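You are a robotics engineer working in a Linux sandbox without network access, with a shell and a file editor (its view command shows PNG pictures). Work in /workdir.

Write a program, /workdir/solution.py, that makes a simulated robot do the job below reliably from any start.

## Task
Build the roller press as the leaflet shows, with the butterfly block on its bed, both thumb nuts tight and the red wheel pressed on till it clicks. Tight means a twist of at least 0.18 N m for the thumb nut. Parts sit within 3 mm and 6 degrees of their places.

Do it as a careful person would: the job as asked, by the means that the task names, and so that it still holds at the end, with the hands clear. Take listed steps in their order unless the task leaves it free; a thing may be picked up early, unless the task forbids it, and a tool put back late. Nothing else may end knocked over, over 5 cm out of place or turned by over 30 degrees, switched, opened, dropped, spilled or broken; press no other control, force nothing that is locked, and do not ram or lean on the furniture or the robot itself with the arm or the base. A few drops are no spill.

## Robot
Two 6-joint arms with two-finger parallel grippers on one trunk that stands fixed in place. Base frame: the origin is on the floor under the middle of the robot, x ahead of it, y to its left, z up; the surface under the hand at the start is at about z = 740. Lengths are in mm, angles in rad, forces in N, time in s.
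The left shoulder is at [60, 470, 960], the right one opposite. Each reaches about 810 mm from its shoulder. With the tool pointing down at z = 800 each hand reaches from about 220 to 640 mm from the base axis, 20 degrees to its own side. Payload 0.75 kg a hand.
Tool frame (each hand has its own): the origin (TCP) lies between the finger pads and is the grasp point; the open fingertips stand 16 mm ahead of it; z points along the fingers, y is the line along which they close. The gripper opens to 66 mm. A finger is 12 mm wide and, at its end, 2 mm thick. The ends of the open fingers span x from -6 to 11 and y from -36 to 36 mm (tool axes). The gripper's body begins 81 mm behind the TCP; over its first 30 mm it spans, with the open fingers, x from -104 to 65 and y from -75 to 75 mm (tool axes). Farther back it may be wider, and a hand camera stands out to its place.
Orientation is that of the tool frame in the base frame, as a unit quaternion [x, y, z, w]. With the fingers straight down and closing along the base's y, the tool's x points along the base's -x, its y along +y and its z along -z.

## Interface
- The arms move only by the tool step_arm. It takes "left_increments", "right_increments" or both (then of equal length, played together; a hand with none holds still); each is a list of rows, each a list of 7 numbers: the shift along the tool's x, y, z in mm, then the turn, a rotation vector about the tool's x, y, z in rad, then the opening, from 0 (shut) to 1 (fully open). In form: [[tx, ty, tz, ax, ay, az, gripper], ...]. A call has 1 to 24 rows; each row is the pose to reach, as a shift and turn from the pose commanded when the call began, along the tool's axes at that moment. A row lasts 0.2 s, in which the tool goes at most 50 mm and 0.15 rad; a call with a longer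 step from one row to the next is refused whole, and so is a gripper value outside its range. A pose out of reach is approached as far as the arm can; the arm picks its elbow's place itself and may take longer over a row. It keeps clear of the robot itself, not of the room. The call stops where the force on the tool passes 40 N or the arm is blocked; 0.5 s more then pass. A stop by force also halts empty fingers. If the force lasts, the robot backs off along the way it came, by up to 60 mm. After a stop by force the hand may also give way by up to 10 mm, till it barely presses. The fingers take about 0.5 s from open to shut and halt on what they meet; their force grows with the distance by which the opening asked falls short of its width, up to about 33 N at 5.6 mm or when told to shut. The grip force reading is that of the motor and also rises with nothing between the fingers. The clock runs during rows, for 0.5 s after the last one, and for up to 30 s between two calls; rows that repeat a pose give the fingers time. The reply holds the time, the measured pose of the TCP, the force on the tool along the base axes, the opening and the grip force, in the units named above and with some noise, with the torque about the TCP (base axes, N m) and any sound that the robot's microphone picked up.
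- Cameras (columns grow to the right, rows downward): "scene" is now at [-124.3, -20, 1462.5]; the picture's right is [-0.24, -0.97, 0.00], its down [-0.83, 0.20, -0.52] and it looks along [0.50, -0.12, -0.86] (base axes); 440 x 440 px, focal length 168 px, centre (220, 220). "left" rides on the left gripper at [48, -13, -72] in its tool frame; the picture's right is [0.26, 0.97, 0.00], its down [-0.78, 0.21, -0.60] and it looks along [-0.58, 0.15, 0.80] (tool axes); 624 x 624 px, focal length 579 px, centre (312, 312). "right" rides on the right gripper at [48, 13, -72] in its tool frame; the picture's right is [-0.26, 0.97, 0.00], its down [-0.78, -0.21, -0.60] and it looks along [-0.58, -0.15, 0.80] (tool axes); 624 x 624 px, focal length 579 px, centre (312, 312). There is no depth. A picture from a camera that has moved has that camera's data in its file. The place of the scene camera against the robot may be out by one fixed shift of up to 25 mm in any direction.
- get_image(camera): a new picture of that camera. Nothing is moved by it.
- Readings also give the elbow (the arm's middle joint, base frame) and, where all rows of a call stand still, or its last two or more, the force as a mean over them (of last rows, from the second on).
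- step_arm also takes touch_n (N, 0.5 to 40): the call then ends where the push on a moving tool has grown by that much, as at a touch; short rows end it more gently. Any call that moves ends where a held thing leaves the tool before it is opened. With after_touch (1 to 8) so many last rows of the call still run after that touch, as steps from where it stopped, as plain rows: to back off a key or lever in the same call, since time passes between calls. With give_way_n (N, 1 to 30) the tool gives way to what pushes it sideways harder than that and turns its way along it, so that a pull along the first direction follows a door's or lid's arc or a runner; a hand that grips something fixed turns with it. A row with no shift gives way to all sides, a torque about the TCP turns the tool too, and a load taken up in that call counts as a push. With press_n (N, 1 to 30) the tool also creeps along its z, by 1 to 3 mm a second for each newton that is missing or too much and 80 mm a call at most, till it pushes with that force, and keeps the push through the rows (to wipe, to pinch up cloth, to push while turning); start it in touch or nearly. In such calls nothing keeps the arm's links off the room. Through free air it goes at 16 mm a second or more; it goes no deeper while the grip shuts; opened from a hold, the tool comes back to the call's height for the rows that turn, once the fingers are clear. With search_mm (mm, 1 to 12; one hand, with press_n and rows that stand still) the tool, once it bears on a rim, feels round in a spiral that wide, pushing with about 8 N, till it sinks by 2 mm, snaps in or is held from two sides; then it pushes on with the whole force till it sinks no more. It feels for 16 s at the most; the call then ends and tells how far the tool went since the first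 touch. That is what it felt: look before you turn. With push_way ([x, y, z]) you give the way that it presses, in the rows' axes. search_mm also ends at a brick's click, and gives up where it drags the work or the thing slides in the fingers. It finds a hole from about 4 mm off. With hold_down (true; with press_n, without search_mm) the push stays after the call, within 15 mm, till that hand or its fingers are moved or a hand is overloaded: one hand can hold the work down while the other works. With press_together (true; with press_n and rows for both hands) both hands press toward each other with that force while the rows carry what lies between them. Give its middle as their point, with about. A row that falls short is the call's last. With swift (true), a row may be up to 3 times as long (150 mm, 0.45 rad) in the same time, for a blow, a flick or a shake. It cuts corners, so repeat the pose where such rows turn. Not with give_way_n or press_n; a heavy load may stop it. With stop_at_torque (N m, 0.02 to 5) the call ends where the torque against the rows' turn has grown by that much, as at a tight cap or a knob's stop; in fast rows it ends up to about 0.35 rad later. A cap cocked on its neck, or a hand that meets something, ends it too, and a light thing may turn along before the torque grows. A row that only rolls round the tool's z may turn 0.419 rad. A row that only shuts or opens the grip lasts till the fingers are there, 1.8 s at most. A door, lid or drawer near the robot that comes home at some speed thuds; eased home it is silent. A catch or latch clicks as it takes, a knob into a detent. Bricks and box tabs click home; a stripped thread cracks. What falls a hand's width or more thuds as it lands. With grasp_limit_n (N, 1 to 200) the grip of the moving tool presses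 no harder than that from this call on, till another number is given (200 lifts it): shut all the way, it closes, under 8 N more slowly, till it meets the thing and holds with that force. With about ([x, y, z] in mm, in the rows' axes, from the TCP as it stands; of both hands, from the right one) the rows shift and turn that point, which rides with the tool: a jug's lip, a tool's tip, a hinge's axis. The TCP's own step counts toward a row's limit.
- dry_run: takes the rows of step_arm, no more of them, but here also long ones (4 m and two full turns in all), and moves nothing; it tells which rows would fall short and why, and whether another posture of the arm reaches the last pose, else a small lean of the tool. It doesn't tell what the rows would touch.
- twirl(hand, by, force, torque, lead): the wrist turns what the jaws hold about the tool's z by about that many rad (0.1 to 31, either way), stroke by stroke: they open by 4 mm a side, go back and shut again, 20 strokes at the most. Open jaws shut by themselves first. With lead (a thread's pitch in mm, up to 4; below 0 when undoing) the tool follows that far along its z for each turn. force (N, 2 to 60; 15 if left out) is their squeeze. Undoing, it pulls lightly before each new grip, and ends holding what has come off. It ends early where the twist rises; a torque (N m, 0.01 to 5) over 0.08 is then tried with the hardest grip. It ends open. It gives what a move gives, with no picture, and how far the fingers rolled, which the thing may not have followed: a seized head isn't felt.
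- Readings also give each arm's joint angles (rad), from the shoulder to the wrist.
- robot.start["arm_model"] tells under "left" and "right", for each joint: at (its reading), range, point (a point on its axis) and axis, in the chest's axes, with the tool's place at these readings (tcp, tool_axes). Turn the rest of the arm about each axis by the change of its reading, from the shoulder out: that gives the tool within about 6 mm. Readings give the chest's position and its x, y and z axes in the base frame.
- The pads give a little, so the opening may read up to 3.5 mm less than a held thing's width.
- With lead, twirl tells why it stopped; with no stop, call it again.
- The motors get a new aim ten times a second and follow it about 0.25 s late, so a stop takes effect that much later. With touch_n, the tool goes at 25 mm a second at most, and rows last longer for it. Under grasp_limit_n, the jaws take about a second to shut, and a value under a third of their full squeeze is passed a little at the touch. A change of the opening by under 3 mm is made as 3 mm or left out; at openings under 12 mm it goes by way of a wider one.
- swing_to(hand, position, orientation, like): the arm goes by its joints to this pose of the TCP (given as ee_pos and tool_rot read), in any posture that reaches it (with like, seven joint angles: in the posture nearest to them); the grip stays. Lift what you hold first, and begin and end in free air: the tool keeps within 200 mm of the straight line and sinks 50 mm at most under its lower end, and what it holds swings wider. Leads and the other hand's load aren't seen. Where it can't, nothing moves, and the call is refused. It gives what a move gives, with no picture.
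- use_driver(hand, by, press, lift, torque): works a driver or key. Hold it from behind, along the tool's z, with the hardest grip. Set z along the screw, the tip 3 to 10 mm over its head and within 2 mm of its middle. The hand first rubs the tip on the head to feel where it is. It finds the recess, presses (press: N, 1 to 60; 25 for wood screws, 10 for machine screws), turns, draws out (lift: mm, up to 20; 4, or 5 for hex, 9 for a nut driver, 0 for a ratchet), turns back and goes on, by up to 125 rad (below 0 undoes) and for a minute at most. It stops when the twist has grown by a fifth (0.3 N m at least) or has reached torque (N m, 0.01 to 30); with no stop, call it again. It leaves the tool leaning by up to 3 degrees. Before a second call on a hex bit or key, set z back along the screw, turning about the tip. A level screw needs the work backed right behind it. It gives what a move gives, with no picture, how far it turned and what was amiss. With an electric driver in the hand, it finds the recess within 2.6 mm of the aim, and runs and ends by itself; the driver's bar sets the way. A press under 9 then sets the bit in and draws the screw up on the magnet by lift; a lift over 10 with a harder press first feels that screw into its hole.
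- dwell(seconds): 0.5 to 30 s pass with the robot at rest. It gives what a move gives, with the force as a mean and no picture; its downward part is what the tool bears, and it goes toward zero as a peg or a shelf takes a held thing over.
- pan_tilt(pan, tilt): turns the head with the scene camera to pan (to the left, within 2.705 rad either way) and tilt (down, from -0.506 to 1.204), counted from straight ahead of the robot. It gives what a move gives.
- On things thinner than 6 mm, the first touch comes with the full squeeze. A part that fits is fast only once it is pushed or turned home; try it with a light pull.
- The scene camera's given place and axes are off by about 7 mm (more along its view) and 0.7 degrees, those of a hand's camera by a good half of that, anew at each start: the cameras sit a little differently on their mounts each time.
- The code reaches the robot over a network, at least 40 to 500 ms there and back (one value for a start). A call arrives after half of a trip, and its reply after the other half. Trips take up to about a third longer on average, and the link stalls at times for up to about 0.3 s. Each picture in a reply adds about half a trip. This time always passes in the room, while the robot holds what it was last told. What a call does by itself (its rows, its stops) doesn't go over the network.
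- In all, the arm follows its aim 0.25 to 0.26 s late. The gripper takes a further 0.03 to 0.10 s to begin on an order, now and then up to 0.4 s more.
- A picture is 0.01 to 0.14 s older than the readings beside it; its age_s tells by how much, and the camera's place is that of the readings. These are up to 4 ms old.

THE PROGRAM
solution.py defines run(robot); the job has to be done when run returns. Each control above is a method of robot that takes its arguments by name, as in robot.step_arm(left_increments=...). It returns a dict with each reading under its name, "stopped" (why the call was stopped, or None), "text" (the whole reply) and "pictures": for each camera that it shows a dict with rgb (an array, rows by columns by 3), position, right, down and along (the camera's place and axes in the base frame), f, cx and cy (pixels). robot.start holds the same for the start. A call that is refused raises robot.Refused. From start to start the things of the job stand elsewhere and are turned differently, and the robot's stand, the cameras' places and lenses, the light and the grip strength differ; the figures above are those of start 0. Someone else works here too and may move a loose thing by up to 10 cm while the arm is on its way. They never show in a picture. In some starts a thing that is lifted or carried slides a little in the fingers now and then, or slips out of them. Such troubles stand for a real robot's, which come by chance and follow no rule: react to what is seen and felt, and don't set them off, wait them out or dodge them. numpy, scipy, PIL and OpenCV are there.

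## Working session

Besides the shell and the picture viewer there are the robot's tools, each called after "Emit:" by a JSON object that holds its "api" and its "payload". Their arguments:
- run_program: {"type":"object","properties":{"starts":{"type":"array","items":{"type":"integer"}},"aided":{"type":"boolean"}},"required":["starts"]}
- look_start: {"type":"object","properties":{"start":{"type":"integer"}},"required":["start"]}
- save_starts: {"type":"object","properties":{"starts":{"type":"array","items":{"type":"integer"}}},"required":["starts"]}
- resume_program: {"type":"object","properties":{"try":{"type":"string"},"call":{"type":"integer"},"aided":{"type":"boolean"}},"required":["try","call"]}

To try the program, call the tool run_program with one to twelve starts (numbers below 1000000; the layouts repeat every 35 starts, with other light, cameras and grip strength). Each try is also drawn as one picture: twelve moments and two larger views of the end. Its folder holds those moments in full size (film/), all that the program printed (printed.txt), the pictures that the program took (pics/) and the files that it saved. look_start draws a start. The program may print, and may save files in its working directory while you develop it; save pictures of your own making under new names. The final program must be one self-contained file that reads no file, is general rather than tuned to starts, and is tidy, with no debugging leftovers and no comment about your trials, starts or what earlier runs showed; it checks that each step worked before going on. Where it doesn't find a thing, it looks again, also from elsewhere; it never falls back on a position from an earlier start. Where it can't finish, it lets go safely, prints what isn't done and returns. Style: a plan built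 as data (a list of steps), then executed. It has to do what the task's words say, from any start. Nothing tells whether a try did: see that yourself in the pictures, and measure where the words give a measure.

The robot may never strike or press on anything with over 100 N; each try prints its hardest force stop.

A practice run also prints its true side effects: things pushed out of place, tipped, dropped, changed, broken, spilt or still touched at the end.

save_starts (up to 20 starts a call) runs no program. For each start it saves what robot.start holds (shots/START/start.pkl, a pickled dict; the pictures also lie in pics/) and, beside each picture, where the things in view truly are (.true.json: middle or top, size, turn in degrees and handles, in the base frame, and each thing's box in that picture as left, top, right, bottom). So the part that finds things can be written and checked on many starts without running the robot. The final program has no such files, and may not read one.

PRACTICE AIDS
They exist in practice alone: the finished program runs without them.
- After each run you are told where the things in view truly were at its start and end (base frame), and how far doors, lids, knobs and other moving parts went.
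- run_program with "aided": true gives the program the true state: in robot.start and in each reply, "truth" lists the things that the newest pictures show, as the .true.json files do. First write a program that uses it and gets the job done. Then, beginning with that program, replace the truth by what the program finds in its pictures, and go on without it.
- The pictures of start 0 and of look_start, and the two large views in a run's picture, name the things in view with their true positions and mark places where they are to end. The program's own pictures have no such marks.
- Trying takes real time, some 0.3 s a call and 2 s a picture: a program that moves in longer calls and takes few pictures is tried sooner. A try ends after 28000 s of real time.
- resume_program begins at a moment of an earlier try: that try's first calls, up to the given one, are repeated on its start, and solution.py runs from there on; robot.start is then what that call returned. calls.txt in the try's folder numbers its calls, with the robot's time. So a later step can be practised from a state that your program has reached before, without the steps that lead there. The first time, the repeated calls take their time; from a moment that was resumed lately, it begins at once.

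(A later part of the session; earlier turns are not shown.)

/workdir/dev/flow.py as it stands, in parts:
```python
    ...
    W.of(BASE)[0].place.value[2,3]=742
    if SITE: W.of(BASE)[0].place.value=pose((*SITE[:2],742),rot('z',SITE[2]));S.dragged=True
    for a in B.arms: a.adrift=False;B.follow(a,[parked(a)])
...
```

```bash
cd /workdir/dev && sed -i 's/S.dragged=True$/S.dragged=True;S.base=W.of(BASE)[0]/' flow.py && (python3 flow.py 8,404,4,-83 8,425,-30,105 8,440,-10,-110 0,385,-95,70 0,378,-60,-75 > /tmp/f1.txt 2>&1 &) ; (cd /workdir/dev; python3 flow.py 8,430,20,75 0,390,-100,-108 20,320,-115,108 30,340,-110,-108 15,350,-90,70 > /tmp/f2.txt 2>&1 &); cat job.py
```

```text
from hands import *

import contextlib

PITCH = 1.25
SNUG, TIGHT = (0.12, 0.08), (0.21, 0.35)


def proves(twists, level, amount):
    """Whether twists, in N m, go beyond a level by an amount in all."""
    return np.maximum(np.subtract(twists, level), 0).sum() >= amount


class Job(Hands):
    """Builds the press."""

    def __init__(self, robot):
        super().__init__(robot)
        self.steps, self.base, self.dragged, self.eyes = leaflet_steps(), None, False, []

    def site_base(self, pressing):
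        """Drags the base, if need be, to where the arms reach all that some steps call for, and best the later ones too."""
        for price in itertools.count(21 if self.dragged else 6, 8):
            if self.dragged:
                self.size_up_base()
            self.recount()
            self.base = self.find(BASE)
            self.base.lay_flat()
            self.base.credit = 2
            site = choose_site(self.world, self.base, self.steps, pressing, price)
            drag = None if site is None else plan_drag(self.world, self.base, site)
            if drag is None:
                return
            self.drag_base(*drag)

    def drag_base(self, arm, berth, k, stops):
        self.take(arm, self.base, berth, k)
        self.dragged = True
        self.haul(arm, self.base, stops)
        self.release(arm, self.base.opening)

    def size_up_base(self):
        """Measures with both hands' cameras where a drag has left the base."""
        base = self.base
        base.unsettle((6, 6, 0), (0, 0, 6))
        base.lay_flat()
        for eye in sorted(self.body.arms, key=lambda arm: np.linalg.norm(arm.tool()[:3, 3] - base.middle())):
            self.face(eye, base.middle(), [(base.shape, base.pose())], slopes=(40, 50, 60), distances=(300, 360))
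            self.watch(eye, base)

    def host(self, step):
        return self.base if step.host is None else step.host.thing

    def frame(self, step):
        """The base's pose, put right across a step's way by the part that guides it."""
        T = self.base.pose()
        guided = T if step.host is None else step.host.thing.pose() @ inv(step.host.place)
        way = guided[:3, :3] @ step.way
        return shifted(guided, way * (way @ ((T - guided) @ step.place)[:3, 3]))

    def target(self, step, out=0.0):
        """The pose of a step's part, so many mm before its place."""
        return self.frame(step) @ shifted(step.place, step.way * out)

    def inward(self, step):
        return -self.frame(step)[:3, :3] @ step.way

    def aside(self, step):
        """How far, and to which side, a step's part is off its way."""
        at, way = (step.thing.pose() - self.target(step))[:3, 3], self.inward(step)
        return at - way * (at @ way)

    def offset(self, step):
        """How far a step's part is from its place: along its way and across it in mm, and in degrees."""
        T, goal = step.thing.pose(), self.target(step)
        return (goal - T)[:3, 3] @ self.inward(step), np.linalg.norm(self.aside(step)), turn_between(step.kind.shape, goal, T)

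    def measure(self, step):
        """Looks at a step's part and its guide with the cameras that are turned on them, and notes how well it shows."""
        before = self.base.pose()
        fits = [self.watch(eye, *dict.fromkeys([self.base, self.host(step)]), step.thing) for eye in self.eyes]
        step.seen = max([part.quality for *_, part in fits if part and part.share > 0.15], default=0)
        bases = [base for base, *_ in fits if base and base.share > 0.15]
        if bases and not any(base.good for base in bases):
            raise Trouble("the base cannot be made out")
        if unlike(BASE.shape, before, self.base.pose(), 20, 15):
            raise Trouble("the base has moved")

    def remeasure(self, step):
        """Measures anew after a touch, which may have shifted things."""
        thing = step.thing
        self.base.unsettle((1, 1, 0), (0, 0, 0.5))
        if step.host is not None:
            self.belief.loosen(step.host.thing.place, step.host.play)
            step.host.thing.pin(self.base, step.host.place, 1.5 * step.host.play)
        if thing.carrier in self.body.arms:
            thing.slide(0.7, 1.5)
            self.belief.loosen(thing.carrier.slack, spread(0.8, 0.2))
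        else:
            thing.unsettle(1.2, 1.2)
        self.measure(step)
        along, across, turn = self.offset(step)
        if step.socketed and -3 < along < step.travel - 5.5 and across < 6 and turn < 5:
            thing.pin(self.base, step.place, spread((0.6, 0.6, 1e3), 1e3))

    def bring(self, step, out, aside=(0, 0, 0)):
        thing = step.thing
        self.body.line(thing.carrier, shifted(self.target(step, out), aside) @ inv(thing.place.value), 4)

    def is_in(self, step):
        return step.thing in self.world.things and isinstance(step.thing.carrier, Thing)

    def is_covered(self, step):
        """Whether a step's part bears later parts, and so must not be lifted."""
        return any(step in later.under and self.is_in(later) for later in self.steps)

    def fit(self, step):
        """Carries out a step of the leaflet, goes on with it, or sees that it is done."""
        if step.thing and step.thing.carrier and step.thing not in self.world.things:
            self.reclaim(step)
        if not (self.is_in(step) and self.behold(step)):
            self.put_in(step)
        step.thing.give = 2 * step.play

    def put_in(self, step):
        ending = getattr(self, step.ending)
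        if not self.is_in(step):
            self.fetch(step)
            self.insert(step)
        elif step.short:
            ending = self.tamp
        else:
            self.regrip(step)
        step.thing.credit = 2
        ending(step)
        self.remeasure(step)
        if not (step.unfastened or self.sits(step)):
            raise Trouble(f"the {step.kind.name} does not sit right")

    def reclaim(self, step):
        """Takes it that a part which went missing near the press has dropped into its place, till it is looked at."""
        thing, place = step.thing, self.target(step)
        if np.linalg.norm((self.world.missed.get(step.kind, place[:3, 3]) - place[:3, 3])[:2]) < 120:
            thing.carrier, thing.credit, thing.place.value = self.host(step), 2, inv(self.host(step).pose()) @ place
            self.belief.loosen(thing.place, spread(1, 1.5), keep=0)
            self.world.things.append(thing)

    def behold(self, step):
        """Looks afresh at a part that was left in the press; True if its step is done. One that has come off counts as loose again."""
        thing = step.thing
        self.belief.loosen(thing.place, step.play)
        for _ in range(3):
            subjects, bearings = [(thing.shape, thing.pose()), (BASE.shape, self.base.pose())], self.dice.permutation(BEARINGS)[:6]
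            self.eyes = [arm for arm in self.body.arms if self.face(arm, thing.middle(), subjects, bearings=bearings)]
            self.remeasure(step)
            if step.seen < 0.5 and not self.is_covered(step):
                stations = [self.target(step, out) for out in np.arange(0, step.travel + 5, 4)]
                self.world.trace([self.look(eye) for eye in self.eyes], thing, stations)
                self.remeasure(step)
            if step.seen > 0.45:
                break
        along, across, turn = self.offset(step)
        if self.is_covered(step):
            return not step.unfastened and (step.seen < 0.45 or self.sits(step))
        if step.seen < 0.43:
            self.world.forget(thing)
        elif across > 7 + 2 * step.play.max() or turn > 12 or along > step.travel - step.bite + 1:
            thing.hand_to(None)
            thing.credit = 1
        return self.is_in(step) and not step.unfastened and self.sits(step)

    def sits(self, step):
        """Whether a part was last seen in its place. Each miss makes the next check a little more lenient."""
        along, across, turn = self.offset(step)
        error, grace = max(abs(along), across, turn / max(1.8, 50 / step.kind.shape.radius)), min(step.misses / 5, 1)
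        right = error < 2.2 + 0.7 * grace and step.seen > 0.45 - 0.1 * grace
        step.misses += not right
        return right

    def fetch(self, step):
        """Brings a part to the start of its way in, by way of a spot on the table if one grip will not do."""
        self.recount()
        if step.thing not in self.world.things:
            self.find(step.kind)
            step.thing = None
        for _ in range(4):
            place = place_berth(step, self.frame(step), room_in(self.world, step.thing))
            if np.min(place.costs(self.body.arms)) == np.inf:
                if not any(map(self.held, self.body.arms)):
                    self.site_base([step])
                raise Trouble(f"no room to put the {step.kind.name} in")
            carry = self.plan_carry([step.thing] if step.thing else self.loose(step.kind), place)
            step.thing = carry.thing
            self.carry(carry)
            if carry.place.T is place.T:
                return
            self.set_down(carry)
        raise Trouble(f"the {step.kind.name} does not get any nearer")

    def plan_carry(self, things, place):
        """The next carry on the way to a place. Loose things that seem to offer no grip will be looked for anew."""
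        held = things[0].carrier is not None
        carry = next_carry(self.world, things, place) or held and lay_down(self.world, things[0])
        if not carry:
            for thing in things * (not held):
                self.world.forget(thing)
            raise Trouble(f"no way to grip the {place.kind.name}")
        return carry

    def grip_for(self, step, arms, extras=((),), only=None):
        """The arm, berth and option with which a part in the press is best gripped, clear of the first extra solids that allow it."""
        thing = step.thing
        for also in extras:
            berth = berth_in_press(step.kind, thing.pose(), -self.inward(step), 0, room_in(self.world, thing, also=also))
            berth = berth.serving(only or berth.grasps)
            carry = Carry(thing, berth, berth, arms)
            if carry.cost < np.inf:
                return carry.arm, thing, berth, carry.taking
        raise Trouble(f"no way to grip the {step.kind.name}")

    def tamp(self, step):
        """Pushes a part that has caught in its guide down with shut fingers."""
        arm, thing, berth, k = self.grip_for(step, self.body.arms, only=pokes(step.kind))
        hand, high = berth.twin(k) @ berth.options[k][0].T, self.offset(step)[0]
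        self.intent = [berth.tools[k]]
        self.go(arm, arm.joints(berth.tools[k] @ pose((0, 0, -BACK_OFF))))
        self.watch(arm, self.base, thing)
        self.body.grip(arm, 0)
        for out in (high + 8, -4 - min(step.misses, 4)):
            self.body.line(arm, self.target(step, out) @ hand, 4)
        self.release(arm, 4)
        self.expect(step, high)

    def regrip(self, step):
        """Takes hold again of a part that is on its guide, but not home."""
        self.take(*self.grip_for(step, self.body.arms))
        self.attend(step, self.offset(step)[0] + 3)

    def attend(self, step, out, bearings=BEARINGS):
        """Turns both cameras on a part in the hand and its guide, for its way in from so many mm before its place."""
        arm = step.thing.carrier
        poses = [self.target(step, out), self.target(step, step.short)]
        seen = any(self.observe(arm, step.thing, self.host(step), poses, sides) for sides in (bearings, BEARINGS))
        self.eyes = [self.body.other(arm)] * seen + [arm]
        self.measure(step)

    def tries(self, step, count):
        """Counts tries and gives for each how far to aim aside, which allows for the side to which the last one missed."""
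        allowance = np.zeros(3)
        for attempt in range(count):
            scatter = 0.5 * (attempt > 1) + 0.15 * max(attempt - 4, 0)
            yield attempt, allowance + scatter * np.cross(self.dice.normal(size=3), self.inward(step))
            allowance = np.clip(allowance - 0.4 * self.aside(step), -1.5, 1.5)

    def insert(self, step):
        """Lines a part up before its guide and tries it in, till it goes."""
        self.attend(step, step.travel + 4)
        for attempt, aside in self.tries(step, 12):
            if attempt:
                self.back_out(step, step.travel + 11)
            if attempt % 3 == 2:
                self.attend(step, step.travel + 4, self.dice.permutation(BEARINGS)[:3])
            self.line_up(step, step.travel)
            if self.enter(step, aside):
                return
        raise Trouble(f"the {step.kind.name} does not go in")

    def back_out(self, step, out):
        self.body.relax(step.thing.carrier)
        self.bring(step, out)
        self.remeasure(step)

    def line_up(self, step, mouth):
        for out in (7, 5, 3.5):
            self.bring(step, mouth + out)
            self.measure(step)
            along, across, turn = self.offset(step)
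            if across < 2 and turn < 0.8 and along < mouth + 9:
                break

    def enter(self, step, aside):
        """Pushes a part lightly into its guide's mouth, and a little harder if it catches there. False if it stays out."""
        thing = step.thing
        for beyond in (3, 7):
            goal = self.target(step, max(step.travel - step.bite - beyond, step.short))[:3, 3] + aside
            self.body.advance(thing.carrier, thing.place.value[:3, 3], goal, self.inward(step))
            self.remeasure(step)
            along, across, _ = self.offset(step)
            depth = step.travel - along
            if across > 3.5 or not step.bite - 1.4 < depth < step.bite:
                break
        if step.socketed and -1.5 < depth < step.bite:
            thing.pin(self.base, shifted(step.place, step.way * (step.travel - 0.3)), spread((1e3, 1e3, 0.35), 1e3))
        return depth >= step.bite and across < 3.5

    def seat(self, step):
        """Lowers a part along its guide till it sits, and lets go. Where it catches, it is lifted and aimed anew."""
        thing, left = step.thing, 0
        if 0 < step.ledge < self.offset(step)[0]:
            self.line_up(step, step.ledge)
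        for attempt, aside in self.tries(step, 8):
            if attempt and not self.is_covered(step):
                self.back_out(step, min(step.short + max(1.8 * left, left + 3), step.travel - step.bite))
            self.bring(step, step.short - min(0.5 + attempt * (left > 2.2), 2.5), aside)
            self.remeasure(step)
            along, across, _ = self.offset(step)
            left = along - step.short
            if left < 2.2 and across < 1.6 + 0.25 * attempt:
                break
            if attempt > 1 and along > step.travel - step.bite - 1.5 > step.short + 5 and not self.is_covered(step):
                thing.credit = 1
                raise Trouble(f"the {step.kind.name} stays on the rim")
        self.release(thing.carrier, thing.opening, self.host(step))
        self.expect(step, step.short + 2)

    def expect(self, step, mm):
        """Takes it that a part has gone on by up to so much toward its place."""
        step.thing.place.value = shifted(step.thing.place.value, -step.way * np.clip(self.offset(step)[0], 0, mm))

    def screw(self, step):
        """Runs a nut down its rod stroke by stroke. It is tightened only once both are down, lest it tilt the bridge."""
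        nut, arm = step.thing, step.thing.carrier
        visits = [other.visits for other in self.steps if other.kind is NUT]
        need, twists = TIGHT if all(visits) else SNUG, [0]
        nut.hand_to(self.base)
        for _ in range(20):
            start = arm.aim[5]
            self.wind_on(step, arm, twists, need)
            self.expect(step, PITCH * (arm.aim[5] - start) / (2 * np.pi))
            if proves(twists, *need):
                break
            self.body.relax(arm)
            self.body.grip(arm, nut.width + 22)
            self.body.roll(arm, 0)
            self.body.roll(arm, -STROKE)
            self.remeasure(step)
            if not any(visits) and self.offset(step)[0] < 1.9:
                break
            self.centre_on(step, arm)
        else:
            raise Trouble(f"the {step.kind.name} does not get tight")
        step.visits, step.unfastened = step.visits + 1, need is not TIGHT
        self.release(arm, nut.width + 12)

    def wind_on(self, step, arm, twists, need):
        """Turns a nut on by a stroke, in shorter strides as it nears its seat, while the hand stays over it. Notes the twists."""
        self.body.relax(arm)
        self.body.grip(arm, 0)
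        if abs(arm.width - step.thing.width) > 4:
            raise Trouble(f"the {step.kind.name} is not between the fingers")
        way, height, first = self.inward(step), self.offset(step)[0], len(twists)
        self.body.strive({arm: arm.pressing(arm.q, way * (4 if height > 5.5 else 1.5))})
        hub = apply(inv(arm.tool()), step.thing.middle()) * (1, 0, 0) + PAD[:3, 3] * (0, 0, 1)
        start = apply(arm.tool(), hub)
        while arm.aim[5] < STROKE - 0.05 and not proves(twists, *need):
            loaded = max(twists[-2:]) > SNUG[0]
            self.body.orbit(arm, min(arm.aim[5] + (0.28 if loaded else 0.56 if height < 1.9 else 1.12), STROKE), hub, way)
            twists.append(-arm.twist)
            drift = np.linalg.norm(np.cross(apply(arm.tool(), hub) - start, way))
            if drift > 2.5 and max(twists[-2:]) > SNUG[0] or drift > 3.5 and len(twists) > first + 2:
                break

    def centre_on(self, step, arm):
        """Sets the open fingers square round a nut."""
        for _ in range(3):
            T = arm.tool() @ PAD
            lean = np.cross(T[:3, 2], self.inward(step))
            upright = twist(np.r_[0, 0, 0, lean * (np.linalg.norm(lean) > 0.045)]) @ T
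            goal = pose(apply(step.thing.pose(), (0, 0, 10.3)), upright[:3, :3])
            if np.linalg.norm(untwist(inv(T) @ goal) / spread(1.3, 2.5)) < 1:
                break
            self.body.line(arm, goal @ inv(PAD), 4)
            self.body.relax(arm)

    def press_on(self, step):
        """Pushes the wheel on while the other hand holds the press by its bridge, and sets the roller back in the middle."""
        wheel, arm, way = step.thing, step.thing.carrier, self.inward(step)
        if step.unfastened:
            other = self.body.other(arm)
            bridge = next(earlier for earlier in self.steps if earlier.kind is BRIDGE)
            self.body.relax(arm)
            sweeps = ([*np.linspace(0 * way, far * way, 4), -BACK_OFF * arm.tool()[:3, 2]] for far in (85, 70, 55, 40))
            extras = ([(solid, shifted(T, by)) for solid, T in arm_solids(arm) for by in sweep] for sweep in sweeps)
            self.clasp(*self.grip_for(bridge, [other], extras))
            self.push_home(step, arm, other)
            self.release(other, other.width + 8)
            wheel.slide(2, 2)
            self.base.unsettle((3, 3, 0), (0, 0, 2))
            self.belief.loosen(step.host.thing.place, step.host.play)
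            self.attend(step, 0)
        for _ in range(5):
            off = self.offset(step)[0]
            if abs(off) < 1.2:
                break
            before = arm.tool()[:3, 3]
            self.body.advance(arm, (0, 0, 0), before + off * self.inward(step), self.inward(step))
            self.body.relax(arm)
            self.remeasure(step)
        self.release(arm, wheel.opening, self.host(step))

    def push_home(self, step, arm, other):
        """Pushes a part harder and harder against the other hand till it clicks; more briskly each time that it has not."""
        way, start, stand, clicks = self.inward(step), arm.tool(), other.q, self.body.clicks
        step.visits += 1
        haste = min(step.visits, 3)
        for force in range(4 * haste, 37, 4 * haste):
            gone = (arm.tool() - start)[:3, 3] @ way
            q = arm.joints(shifted(start, gone * way))
            if not step.unfastened or gone > 25 or np.isnan(q).any():
                break
            brace = -0.8 * max(force - 5, 0) * way - 8 * np.array(UP)
            try:
                self.body.strive({arm: arm.pressing(q, force * way), other: other.pressing(stand, brace, rub=0)}, haste)
            finally:
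                step.unfastened = self.body.clicks == clicks
        self.body.relax(arm, other)
        step.unfastened = self.body.clicks == clicks
        if step.unfastened:
            raise Trouble(f"the {step.kind.name} does not click")

    def recover(self):
        """Brings the hands into a state from which any step can begin."""
        self.body.relax(*self.body.arms)
        if self.base is not None:
            self.base.unsettle((3, 3, 0), (0, 0, 2))
        for arm in sorted(self.body.arms, key=lambda arm: -arm.tool()[2, 3]):
            for thing in self.held(arm):
                if thing is self.base:
                    self.release(arm, thing.opening)
                elif arm.width < thing.width - 6:
                    self.world.forget(thing)
                elif thing.credit > 1:
                    self.release(arm, thing.opening, self.base)
            if not self.held(arm) and arm.opening < OPEN:
                self.release(arm, 4)
        for arm in self.body.arms:
            self.draw_back(arm)
            if arm.adrift and self.park(arm):
                with contextlib.suppress(self.robot.Refused):
                    self.body.regain(arm)

    def persist(self, action, *things, tries=12):
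        """Does something, if need be several times over. False if it does not come off."""
        for attempt in range(tries):
            self.intent = []
            try:
                if attempt:
                    self.recover()
                action(*things)
                return True
            except (Trouble, self.robot.Refused) as trouble:
                print(f"Trying again: {trouble}")
                self.world.snags += self.intent
        return False

    def stand_clear(self):
        """Puts down whatever is in a hand, and takes the arms away."""
        self.recover()
        for arm in self.body.arms:
            for thing in self.held(arm):
                carry = lay_down(self.world, thing)
                if carry is None:
                    raise Trouble(f"no spot for the {thing.kind.name}")
                self.carry(carry)
                self.set_down(carry)
        if not all([self.park(arm) for arm in self.body.arms]):
            raise Trouble("no clear path away from the press")
```

```bash
cd /workdir/dev && cat hands.py layout.py
```

```text
from scout import *


class Hands(Scout):
    """Takes things up and puts them down, by sight."""

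    def watch(self, eye, *things):
        """Takes a picture and measures the things in it; gives their fits."""
        picture = self.look(eye)
        return [self.world.match(picture, thing) for thing in things]

    def inspect(self, eye, thing):
        """Makes sure from close by that a loose thing lies as was thought."""
        before = thing.pose()
        fit = self.world.examine(self.look(eye), thing)
        if fit is None or fit.quality < 0.33:
            self.world.forget(thing)
            raise Trouble(f"the {thing.kind.name} is not where it was")
        if unlike(thing.shape, before, thing.pose(), 12, 15):
            raise Trouble(f"the {thing.kind.name} lies otherwise than it seemed")

    def clasp(self, arm, thing, berth, k):
        """Shuts a hand on a thing as an option of its berth has it; gives the tool's pose in the thing's frame."""
        grasp = berth.options[k][0]
        hand = berth.twin(k) @ grasp.T
        ready = lambda back: thing.pose() @ hand @ pose((0, 0, -back))
        self.intent = [berth.tools[k]]
        self.go(arm, arm.joints(ready(BACK_OFF)))
        (self.inspect if thing.carrier is None else self.watch)(arm, thing)
        arm.opening = berth.opening(k)
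        self.body.line(arm, ready(18), 6)
        self.watch(arm, thing)
        self.body.line(arm, ready(0), 5)
        miss = np.linalg.norm((inv(ready(0)) @ arm.tool())[:3, 3] * (1, 0.6, 0.6))
        if miss > 6:
            raise Trouble(f"the hand does not get to the {thing.kind.name}")
        if miss > 1.5:
            self.body.advance(arm, (0, 0, 0), ready(0)[:3, 3], ready(0)[:3, 2])
        self.body.relax(arm)
        self.body.grip(arm, 0)
        if not -5 - grasp.leeway < arm.width - grasp.width < 1.3 + grasp.leeway:
            thing.unsettle(5, 10)
            raise Trouble(f"the {thing.kind.name} is not between the fingers")
        return hand

    def take(self, arm, thing, berth, k):
        """Takes hold of a thing, which the fingers draw square and into their middle."""
        hand = self.clasp(arm, thing, berth, k)
        thing.hand_to(arm)
        thing.width, thing.opening, thing.way_out = arm.width, berth.opening(k), berth.way
        self.belief.loosen(thing.place, grip_cov(inv(hand), (0.7, 3, 0.7), (4, 1.5, 4)))
        J = np.zeros((6, len(self.belief.cov)))
        J[:, thing.place.at] = adjoint(thing.place.value)
        self.belief.impose(J, -untwist(thing.place.value @ hand), spread((1e3, 0.5, 1e3), (1, 1e3, 1)))

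    def check_grip(self, arm, thing, hold):
        """Makes sure that a thing is still between the fingers, and about as it was planned for."""
        if arm.width < thing.width - 6:
            raise Trouble(f"the {thing.kind.name} has slipped out")
        thing.slide(1, 1.5)
        self.watch(arm, thing)
        if np.linalg.norm(untwist(inv(PAD) @ thing.place.value @ inv(hold) @ PAD) / spread(7, 12)) > 1:
            raise Trouble(f"the {thing.kind.name} has slid in the fingers")

    def release(self, arm, opening, carrier=None):
        """Lets go of what a hand holds, and draws the hand back."""
        self.body.relax(arm)
        for thing in self.held(arm):
            thing.hand_to(carrier)
        self.body.grip(arm, np.clip(arm.width + 6 * (arm.opening == 0), opening, OPEN))
        self.body.retreat(arm, -BACK_OFF * arm.tool()[:3, 2])
        self.body.grip(arm, OPEN)

    def carry(self, carry):
        """Takes a thing up, if it is not in the hand yet, and brings it to the start of its way into a berth."""
        arm, thing, place = carry.arm, carry.thing, carry.place
        loose = thing.carrier is None
        if loose:
            self.take(arm, thing, carry.pick, carry.taking)
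            thing.turn(carry.pick.twin(carry.taking))
        thing.turn(inv(place.twin(carry.putting)))
        hold = thing.place.value
        if loose:
            self.body.retreat(arm, (0, 0, LIFT))
            self.draw_back(arm)
            self.check_grip(arm, thing, hold)
        self.intent = [place.tools[carry.putting]]
        self.go(arm, arm.joints(shifted(place.T, place.way * place.travel) @ inv(thing.place.value)))
        self.check_grip(arm, thing, hold)
        thing.opening, thing.way_out = place.opening(carry.putting), place.way

    def set_down(self, carry):
        """Stands a held thing on the spot that it hangs over."""
        arm, thing = carry.arm, carry.thing
        self.body.line(arm, shifted(carry.place.T, (0, 0, -2.5)) @ inv(thing.place.value), 4)
        self.release(arm, thing.opening)
        thing.unsettle(2, 3)
        self.world.examine(self.look(arm), thing)

    def draw_back(self, arm):
        """Takes a hand, with what it holds, clear of the things that it is among."""
        for _ in range(4):
            held = self.held(arm)
            if self.room(arm).gap(movers(arm, arm.q, held), 2) >= 2:
                return
            self.body.retreat(arm, 22 * (held[0].way_out if held else -arm.tool()[:3, 2]))

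    def haul(self, arm, base, stops):
        """Drags the base over the table through some poses, bearing it up a little, till it catches or slips.

        In a turn it lags in the grip, which wedges the fingers apart; the hand makes up for that."""
        hold, start = base.place.value, base.pose()
        for stop, near in [*((shifted(T, (0, 0, 2.5)), spread(14, 9)) for T in stops), (stops[-1], spread(4, 4))]:
            sense, lag = np.clip(untwist(inv(start) @ stop)[5] / 0.14, -1, 1), yaw_of(inv(base.place.value) @ hold)
            for _ in range(4):
                q = arm.joints(np.array([stop @ inv(lagging(hold, lag * share)) for share in (1, 0.5, 0)]))
                close = q[abs(q - arm.q).max(1) < 1]
                if not len(close) or abs(arm.width - base.width) > 8:
                    return
                self.body.follow(arm, close[:1], 6, load=0.9 * arm.lag())
                lag = sense * np.clip(5 * (arm.width - base.width - 1.2), 0, 25)
                base.place.value = lagging(hold, lag)
                if np.linalg.norm(untwist(inv(stop) @ base.pose()) / near) < 1:
                    break
            else:
                return

    def observe(self, arm, thing, host, poses, bearings):
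        """Turns the other hand's camera on a held thing at the first of its poses to come, clear of them all."""
        tools = [T @ inv(thing.place.value) for T in poses]
        also = [(SWEEP, tool) for tool in tools if thing.kind is NUT] + arm_solids(arm)
        also += [solid for tool in (*tools, tools[-1] @ pose((0, 0, -BACK_OFF))) for solid in hand_solids(tool, OPEN, arm.name)]
        focus = apply(poses[0], thing.shape.middle * (1, 1, 0))
        subjects, broadside = [(thing.shape, poses[0]), (host.shape, host.pose())], poses[0][:3, 1] * (thing.kind is REST)
        return self.face(self.body.other(arm), focus, subjects, also, bearings, along=broadside)


def lagging(hold, degrees):
    """The place of a thing in the tool's frame once it has fallen back by a turn about its upright through the pads."""
    pads = pose((inv(hold) @ PAD)[:3, 3])
    return hold @ pads @ pose(R=rot("z", -degrees)) @ inv(pads)


def turn_between(shape, A, B):
    """The angle in degrees between two poses of a shape."""
    if shape.spin is not None:
        return np.degrees(np.arccos(min(A[:3, shape.spin] @ B[:3, shape.spin], 1)))
    return np.degrees(np.linalg.norm(untwist(inv(A) @ B)[3:]))


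def unlike(shape, A, B, mm, degrees):
    """Whether two poses of a shape differ by more than so much."""
    return np.linalg.norm(apply(A, shape.middle) - apply(B, shape.middle)) > mm or turn_between(shape, A, B) > degrees
from reach import *

LIFT = 22.0


def detour_cost(kind):
    """What it counts that a thing is put down on its way; big things find room less readily."""
    return 7 + kind.shape.radius / 7


def pick_berth(world, thing, *gone):
    if thing.carrier in world.arms:
        return Hold(thing)
    sunk = max(TABLE - apply(thing.pose(), thing.shape.corners)[:, 2].min(), 0)
    return Berth(thing.kind, shifted(thing.pose(), (0, 0, sunk)), UP, LIFT, room_in(world, thing, *gone), 10)


def berth_in_press(kind, T, way, travel, room):
    return {NUT: Thread, WHEEL: Shaft}.get(kind, Berth)(kind, T, way, travel, room, 7)


def place_berth(step, frame, room):
    way, short = frame[:3, :3] @ step.way, step.short + 1
    return berth_in_press(step.kind, shifted(frame @ step.place, way * short), way, step.travel + HOVER - short, room)


def site_costs(world, base, steps, pressing, sites):
    """How much trouble the arms would have with the steps to come, for each pose of the base. The pressing ones must be in reach."""
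    built, gone, costs = [(BASE.shape, np.eye(4)), (SLAB, pose((0, 0, -base.pose()[2, 3])))], [base], 0
    for step in steps:
        if step.thing is None or step.thing.carrier is None:
            place = place_berth(step, np.eye(4), Room(built))
            loose = [thing for thing in world.of(step.kind) if thing.carrier is None and thing not in gone]
            things = sorted(loose, key=lambda thing: thing.middle()[0])[:1]
            detour = place.costs_in(world.arms, sites, (0, 0)) + detour_cost(step.kind)
            direct = [place.costs_in(world.arms, sites, pick_berth(world, thing, *gone).costs(world.arms)) for thing in things]
            costs += np.min([detour, *direct], axis=0, initial=90 if step in pressing else 35)
            gone += things
        built.append((step.kind.shape, step.place))
    return costs


def choose_site(world, base, steps, pressing, price):
    """The pose near the table's front edge at which the base is built on best; None if that saves less than a price."""
    here, (x, y) = base.pose(), world.middle()
    ys, yaws = np.arange(-45, 96, 10) + y, np.add.outer((90, 270), np.arange(-27, 28, 9)).ravel()
    sites = np.array([pose((x, b, here[2, 3]), rot("z", yaw)) for b in ys for yaw in yaws])
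    flush = np.array([x + world.overhang(site) for site in sites])
    sites[:, 0, 3] = np.maximum(flush - np.clip((flush - 350) / 4, 2, 16), 305)
    nudged = [shifted(here, (4, side, 0)) for side in (-5, 5)]
    costs, stay = np.split(site_costs(world, base, steps, pressing, np.vstack([sites, nudged])), [-2])
    costs = uniform_filter(costs.reshape(len(ys), 2, -1), (3, 1, 3), mode="nearest").ravel()
    costs += 8 * sites[:, 0, 0] ** 2 + np.degrees(np.arccos((sites[:, :3, 0] @ here[:3, 0]).clip(-1, 1))) / 25
    stay = stay.mean() + 4 * max(world.overhang(here) - 20, 0) + 100 * (abs(here[0, 0]) > 0.55)
    others = [thing for thing in world.real() if thing is not base and thing.carrier is None]
    boards = Room([(thing.shape, thing.pose()) for thing in others])
    parts = Room([(thing.shape, thing.pose()) for thing in others if thing.kind is not BOARD])
    for k in np.argsort(costs)[:np.sum(costs + price < stay + 8 * here[0, 0] ** 2)]:
        if boards.gap([(BASE.shape, sites[k])], 8) >= 8 and parts.gap([(BASE.shape, sites[k])], 25) >= 25:
            return sites[k]
    return None


def drag_ways(world, here, site):
    """Ways for the base to a site, each as poses close together and how far these are from the site.

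    The base is turned about its middle, at one point of its way; that twists the grip least."""
    (x, y), turn = world.middle(), (yaw_of(site) - yaw_of(here) + 180) % 360 - 180
    start, end = here[:2, 3], site[:2, 3]
    for pivot in [start, end, *itertools.product((start[0], end[0] + 30, max(end[0] - 30, x - 103)), y + np.array([-15, 15, 45]))]:
        marks = np.array([(*start, 0), (*pivot, 0), (*pivot, turn), (*end, turn)]) * (1, 1, 1.5)
        run = np.r_[0, np.cumsum(np.linalg.norm(np.diff(marks, axis=0), axis=1))]
        marks = np.array([np.interp(np.linspace(0, run[-1], int(run[-1] / 14) + 2), run, column) for column in marks.T]).T
        stops = [pose((a, b, here[2, 3]), rot("z", yaw_of(here) + c / 1.5)) for a, b, c in marks]
        yield np.array(stops), np.linalg.norm(marks - marks[-1], axis=1)


def plan_drag(world, base, site):
    """The arm, berth, option and poses with which the base is best dragged toward a site; None if it gets no nearer."""
    here, choices = base.pose(), []
    berth = Berth(BASE, here, UP, 0, room_in(world, base), 6)
    grips = {arm: berth.strains(arm) + [grasp.cost for grasp, _ in berth.options] for arm in world.arms}
    loose = [(thing.shape, thing.pose()) for thing in world.real() if thing is not base and thing.carrier is None]
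    others = Room([(ROBOT_PLATE, np.eye(4)), *loose])
    need, jut = 0.8 * others.gap([(BASE.shape, here)], 8), max(world.overhang(here), world.overhang(site), 11) + 2
    for stops, left in drag_ways(world, here, site):
        clear = np.array([world.overhang(T) < jut and others.gap([(BASE.shape, T)], need) >= need for T in stops])
        tools = stops[:, None] @ inv(here) @ berth.tools
        for arm in world.arms:
            q = arm.joints(tools)
            steady = abs(np.diff(q, axis=0, prepend=q[:1])).max(2) < 0.6
            goes = np.cumprod((strain(q) < 6) & off_robot(shifted(tools, (-8, 0, 0))) & steady & clear[:, None], axis=0)
            for k, last in enumerate(np.where(goes, left[:, None], np.inf).argmin(0)):
                if grips[arm][k] < np.inf and left[last] < 0.8 * left[0]:
                    cost = grips[arm][k] + berth.tightness(k) + strain(q[:last + 1, k]).mean() + last / 12 + left[last] / 4
                    choices.append((cost, (arm, berth, k, stops[1:last + 1])))
    return cheapest(choices)[1]


def free_spots(world, thing, T):
    """Frames between the arms, on the table or on a board, in which a thing of the pose T lies clear of the others."""
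    edge, yaws = world.middle()[0] - 200, np.radians(range(0, 1 if thing.kind is NUT else 360, 20))
    frames = np.vstack([hinge(2, yaws, (x, y, TABLE)) for x in np.arange(max(edge + 25, 240), 560, 20) for y in range(-260, 261, 20)])
    corners = apply(T, thing.shape.corners)[:, :2]
    sides = [np.linspace(low, high, int((high - low) / 20) + 2) for low, high in zip(corners.min(0), corners.max(0))]
    feet = np.array([(x, y, 0, 1) for x, y in itertools.product(*sides)]) @ frames.transpose(0, 2, 1)
    clear = (feet[..., 0] > edge + 3).all(1)
    others = [apply(other.pose(), other.shape.corners) for other in world.real() if other is not thing and other.kind is not BOARD]
    for corners in others + world.stands:
        outline = ConvexHull(corners[:, :2]).equations
        clear[clear] = (feet[clear][..., [0, 1, 3]] @ outline.T).max(2).min(1) > 18
    for board in world.of(BOARD):
        outside = (abs(feet @ inv(board.pose())[:2].T) - board.shape.high[:2]).max(2)
        clear &= (outside.max(1) < -5) | (outside.min(1) > 6)
        frames[outside.max(1) < 0, 2, 3] += board.shape.high[2]
    return frames[clear]


def resting(kind, lie, lift=0, sort=Berth):
    """The berth of a kind that lies in a given way on a bare top, or so many mm above it, with its middle over the origin."""
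    corners = kind.shape.corners @ lie.T
    T = pose(-(lie @ kind.shape.middle) * (1, 1, 0) - (0, 0, corners[:, 2].min() - lift), lie)
    return sort(kind, T, UP, LIFT, Room([(SLAB, pose((0, 0, -TABLE)))]), 10)


def relay(world, thing, pick, spot, *onward):
    """The cost of a detour by way of a spot on the table, from which the thing can go on to the berths given, and its first carry."""
    frames, room, best = free_spots(world, thing, spot.T), room_in(world, thing), (np.inf, None)
    if len(frames):
        costs = sum(spot.serving(berth.grasps).costs_in(world.arms, frames, berth.costs(world.arms)) for berth in (pick, *onward))
        for attempt in range(45):
            k = costs.argmin()
            if costs[k] >= best[0] - 0.5 or best[1] and attempt > 12:
                break
            real = Berth(thing.kind, frames[k] @ spot.T, UP, LIFT, room, 10)
            carries = [Carry(thing, pick, real, world.arms), *(Carry(thing, real, place, world.arms) for place in onward)]
            best = cheapest([best, (sum(carry.cost for carry in carries), carries[0])])
            costs += 3 * (np.linalg.norm((frames - frames[k])[:, :3] / (1, 1, 1, 40), axis=(1, 2)) < 1)
            costs[k] = np.inf
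    return best


def cheapest(choices):
    return min([(np.inf, None), *choices], key=lambda choice: choice[0])


def next_carry(world, things, place):
    """The carry with which one of the things is best begun on its way to a place; None if there is none."""
    kind, direct = place.kind, [Carry(thing, pick_berth(world, thing), place, world.arms) for thing in things]
    best = cheapest((carry.cost, carry) for carry in direct)
    if best[0] > detour_cost(kind):
        cost, carry = cheapest(relay(world, carry.thing, carry.pick, resting(kind, UPRIGHT), place) for carry in direct)
        best = cheapest([best, (cost + detour_cost(kind) - 3, carry)])
    for arms in ([arm for arm in world.arms if place.best(arm)[1].min() < np.inf], world.arms):
        if best[1] is None:
            standing = resting(kind, UPRIGHT, sort=functools.partial(Anywhere, arms))
            best = cheapest(relay(world, carry.thing, carry.pick, resting(kind, lie), standing) for carry in direct for lie in kind.lies)
    if best[1] is None and things[0].carrier is None:
        best = cheapest(relay(world, carry.thing, carry.pick.serving(snatches(carry.thing) or carry.pick.grasps),
                              resting(kind, carry.thing.pose()[:3, :3], 2)) for carry in direct)
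    return best[1]


def lay_down(world, thing):
    """The carry that puts a held thing down somewhere, in any way; None if there is none."""
    carries = (cheapest(relay(world, thing, Hold(thing), resting(thing.kind, lie, lift)) for lie in thing.kind.lies)[1]
               for lift in (0, 5, 11))
    return next(filter(None, carries), None)
```

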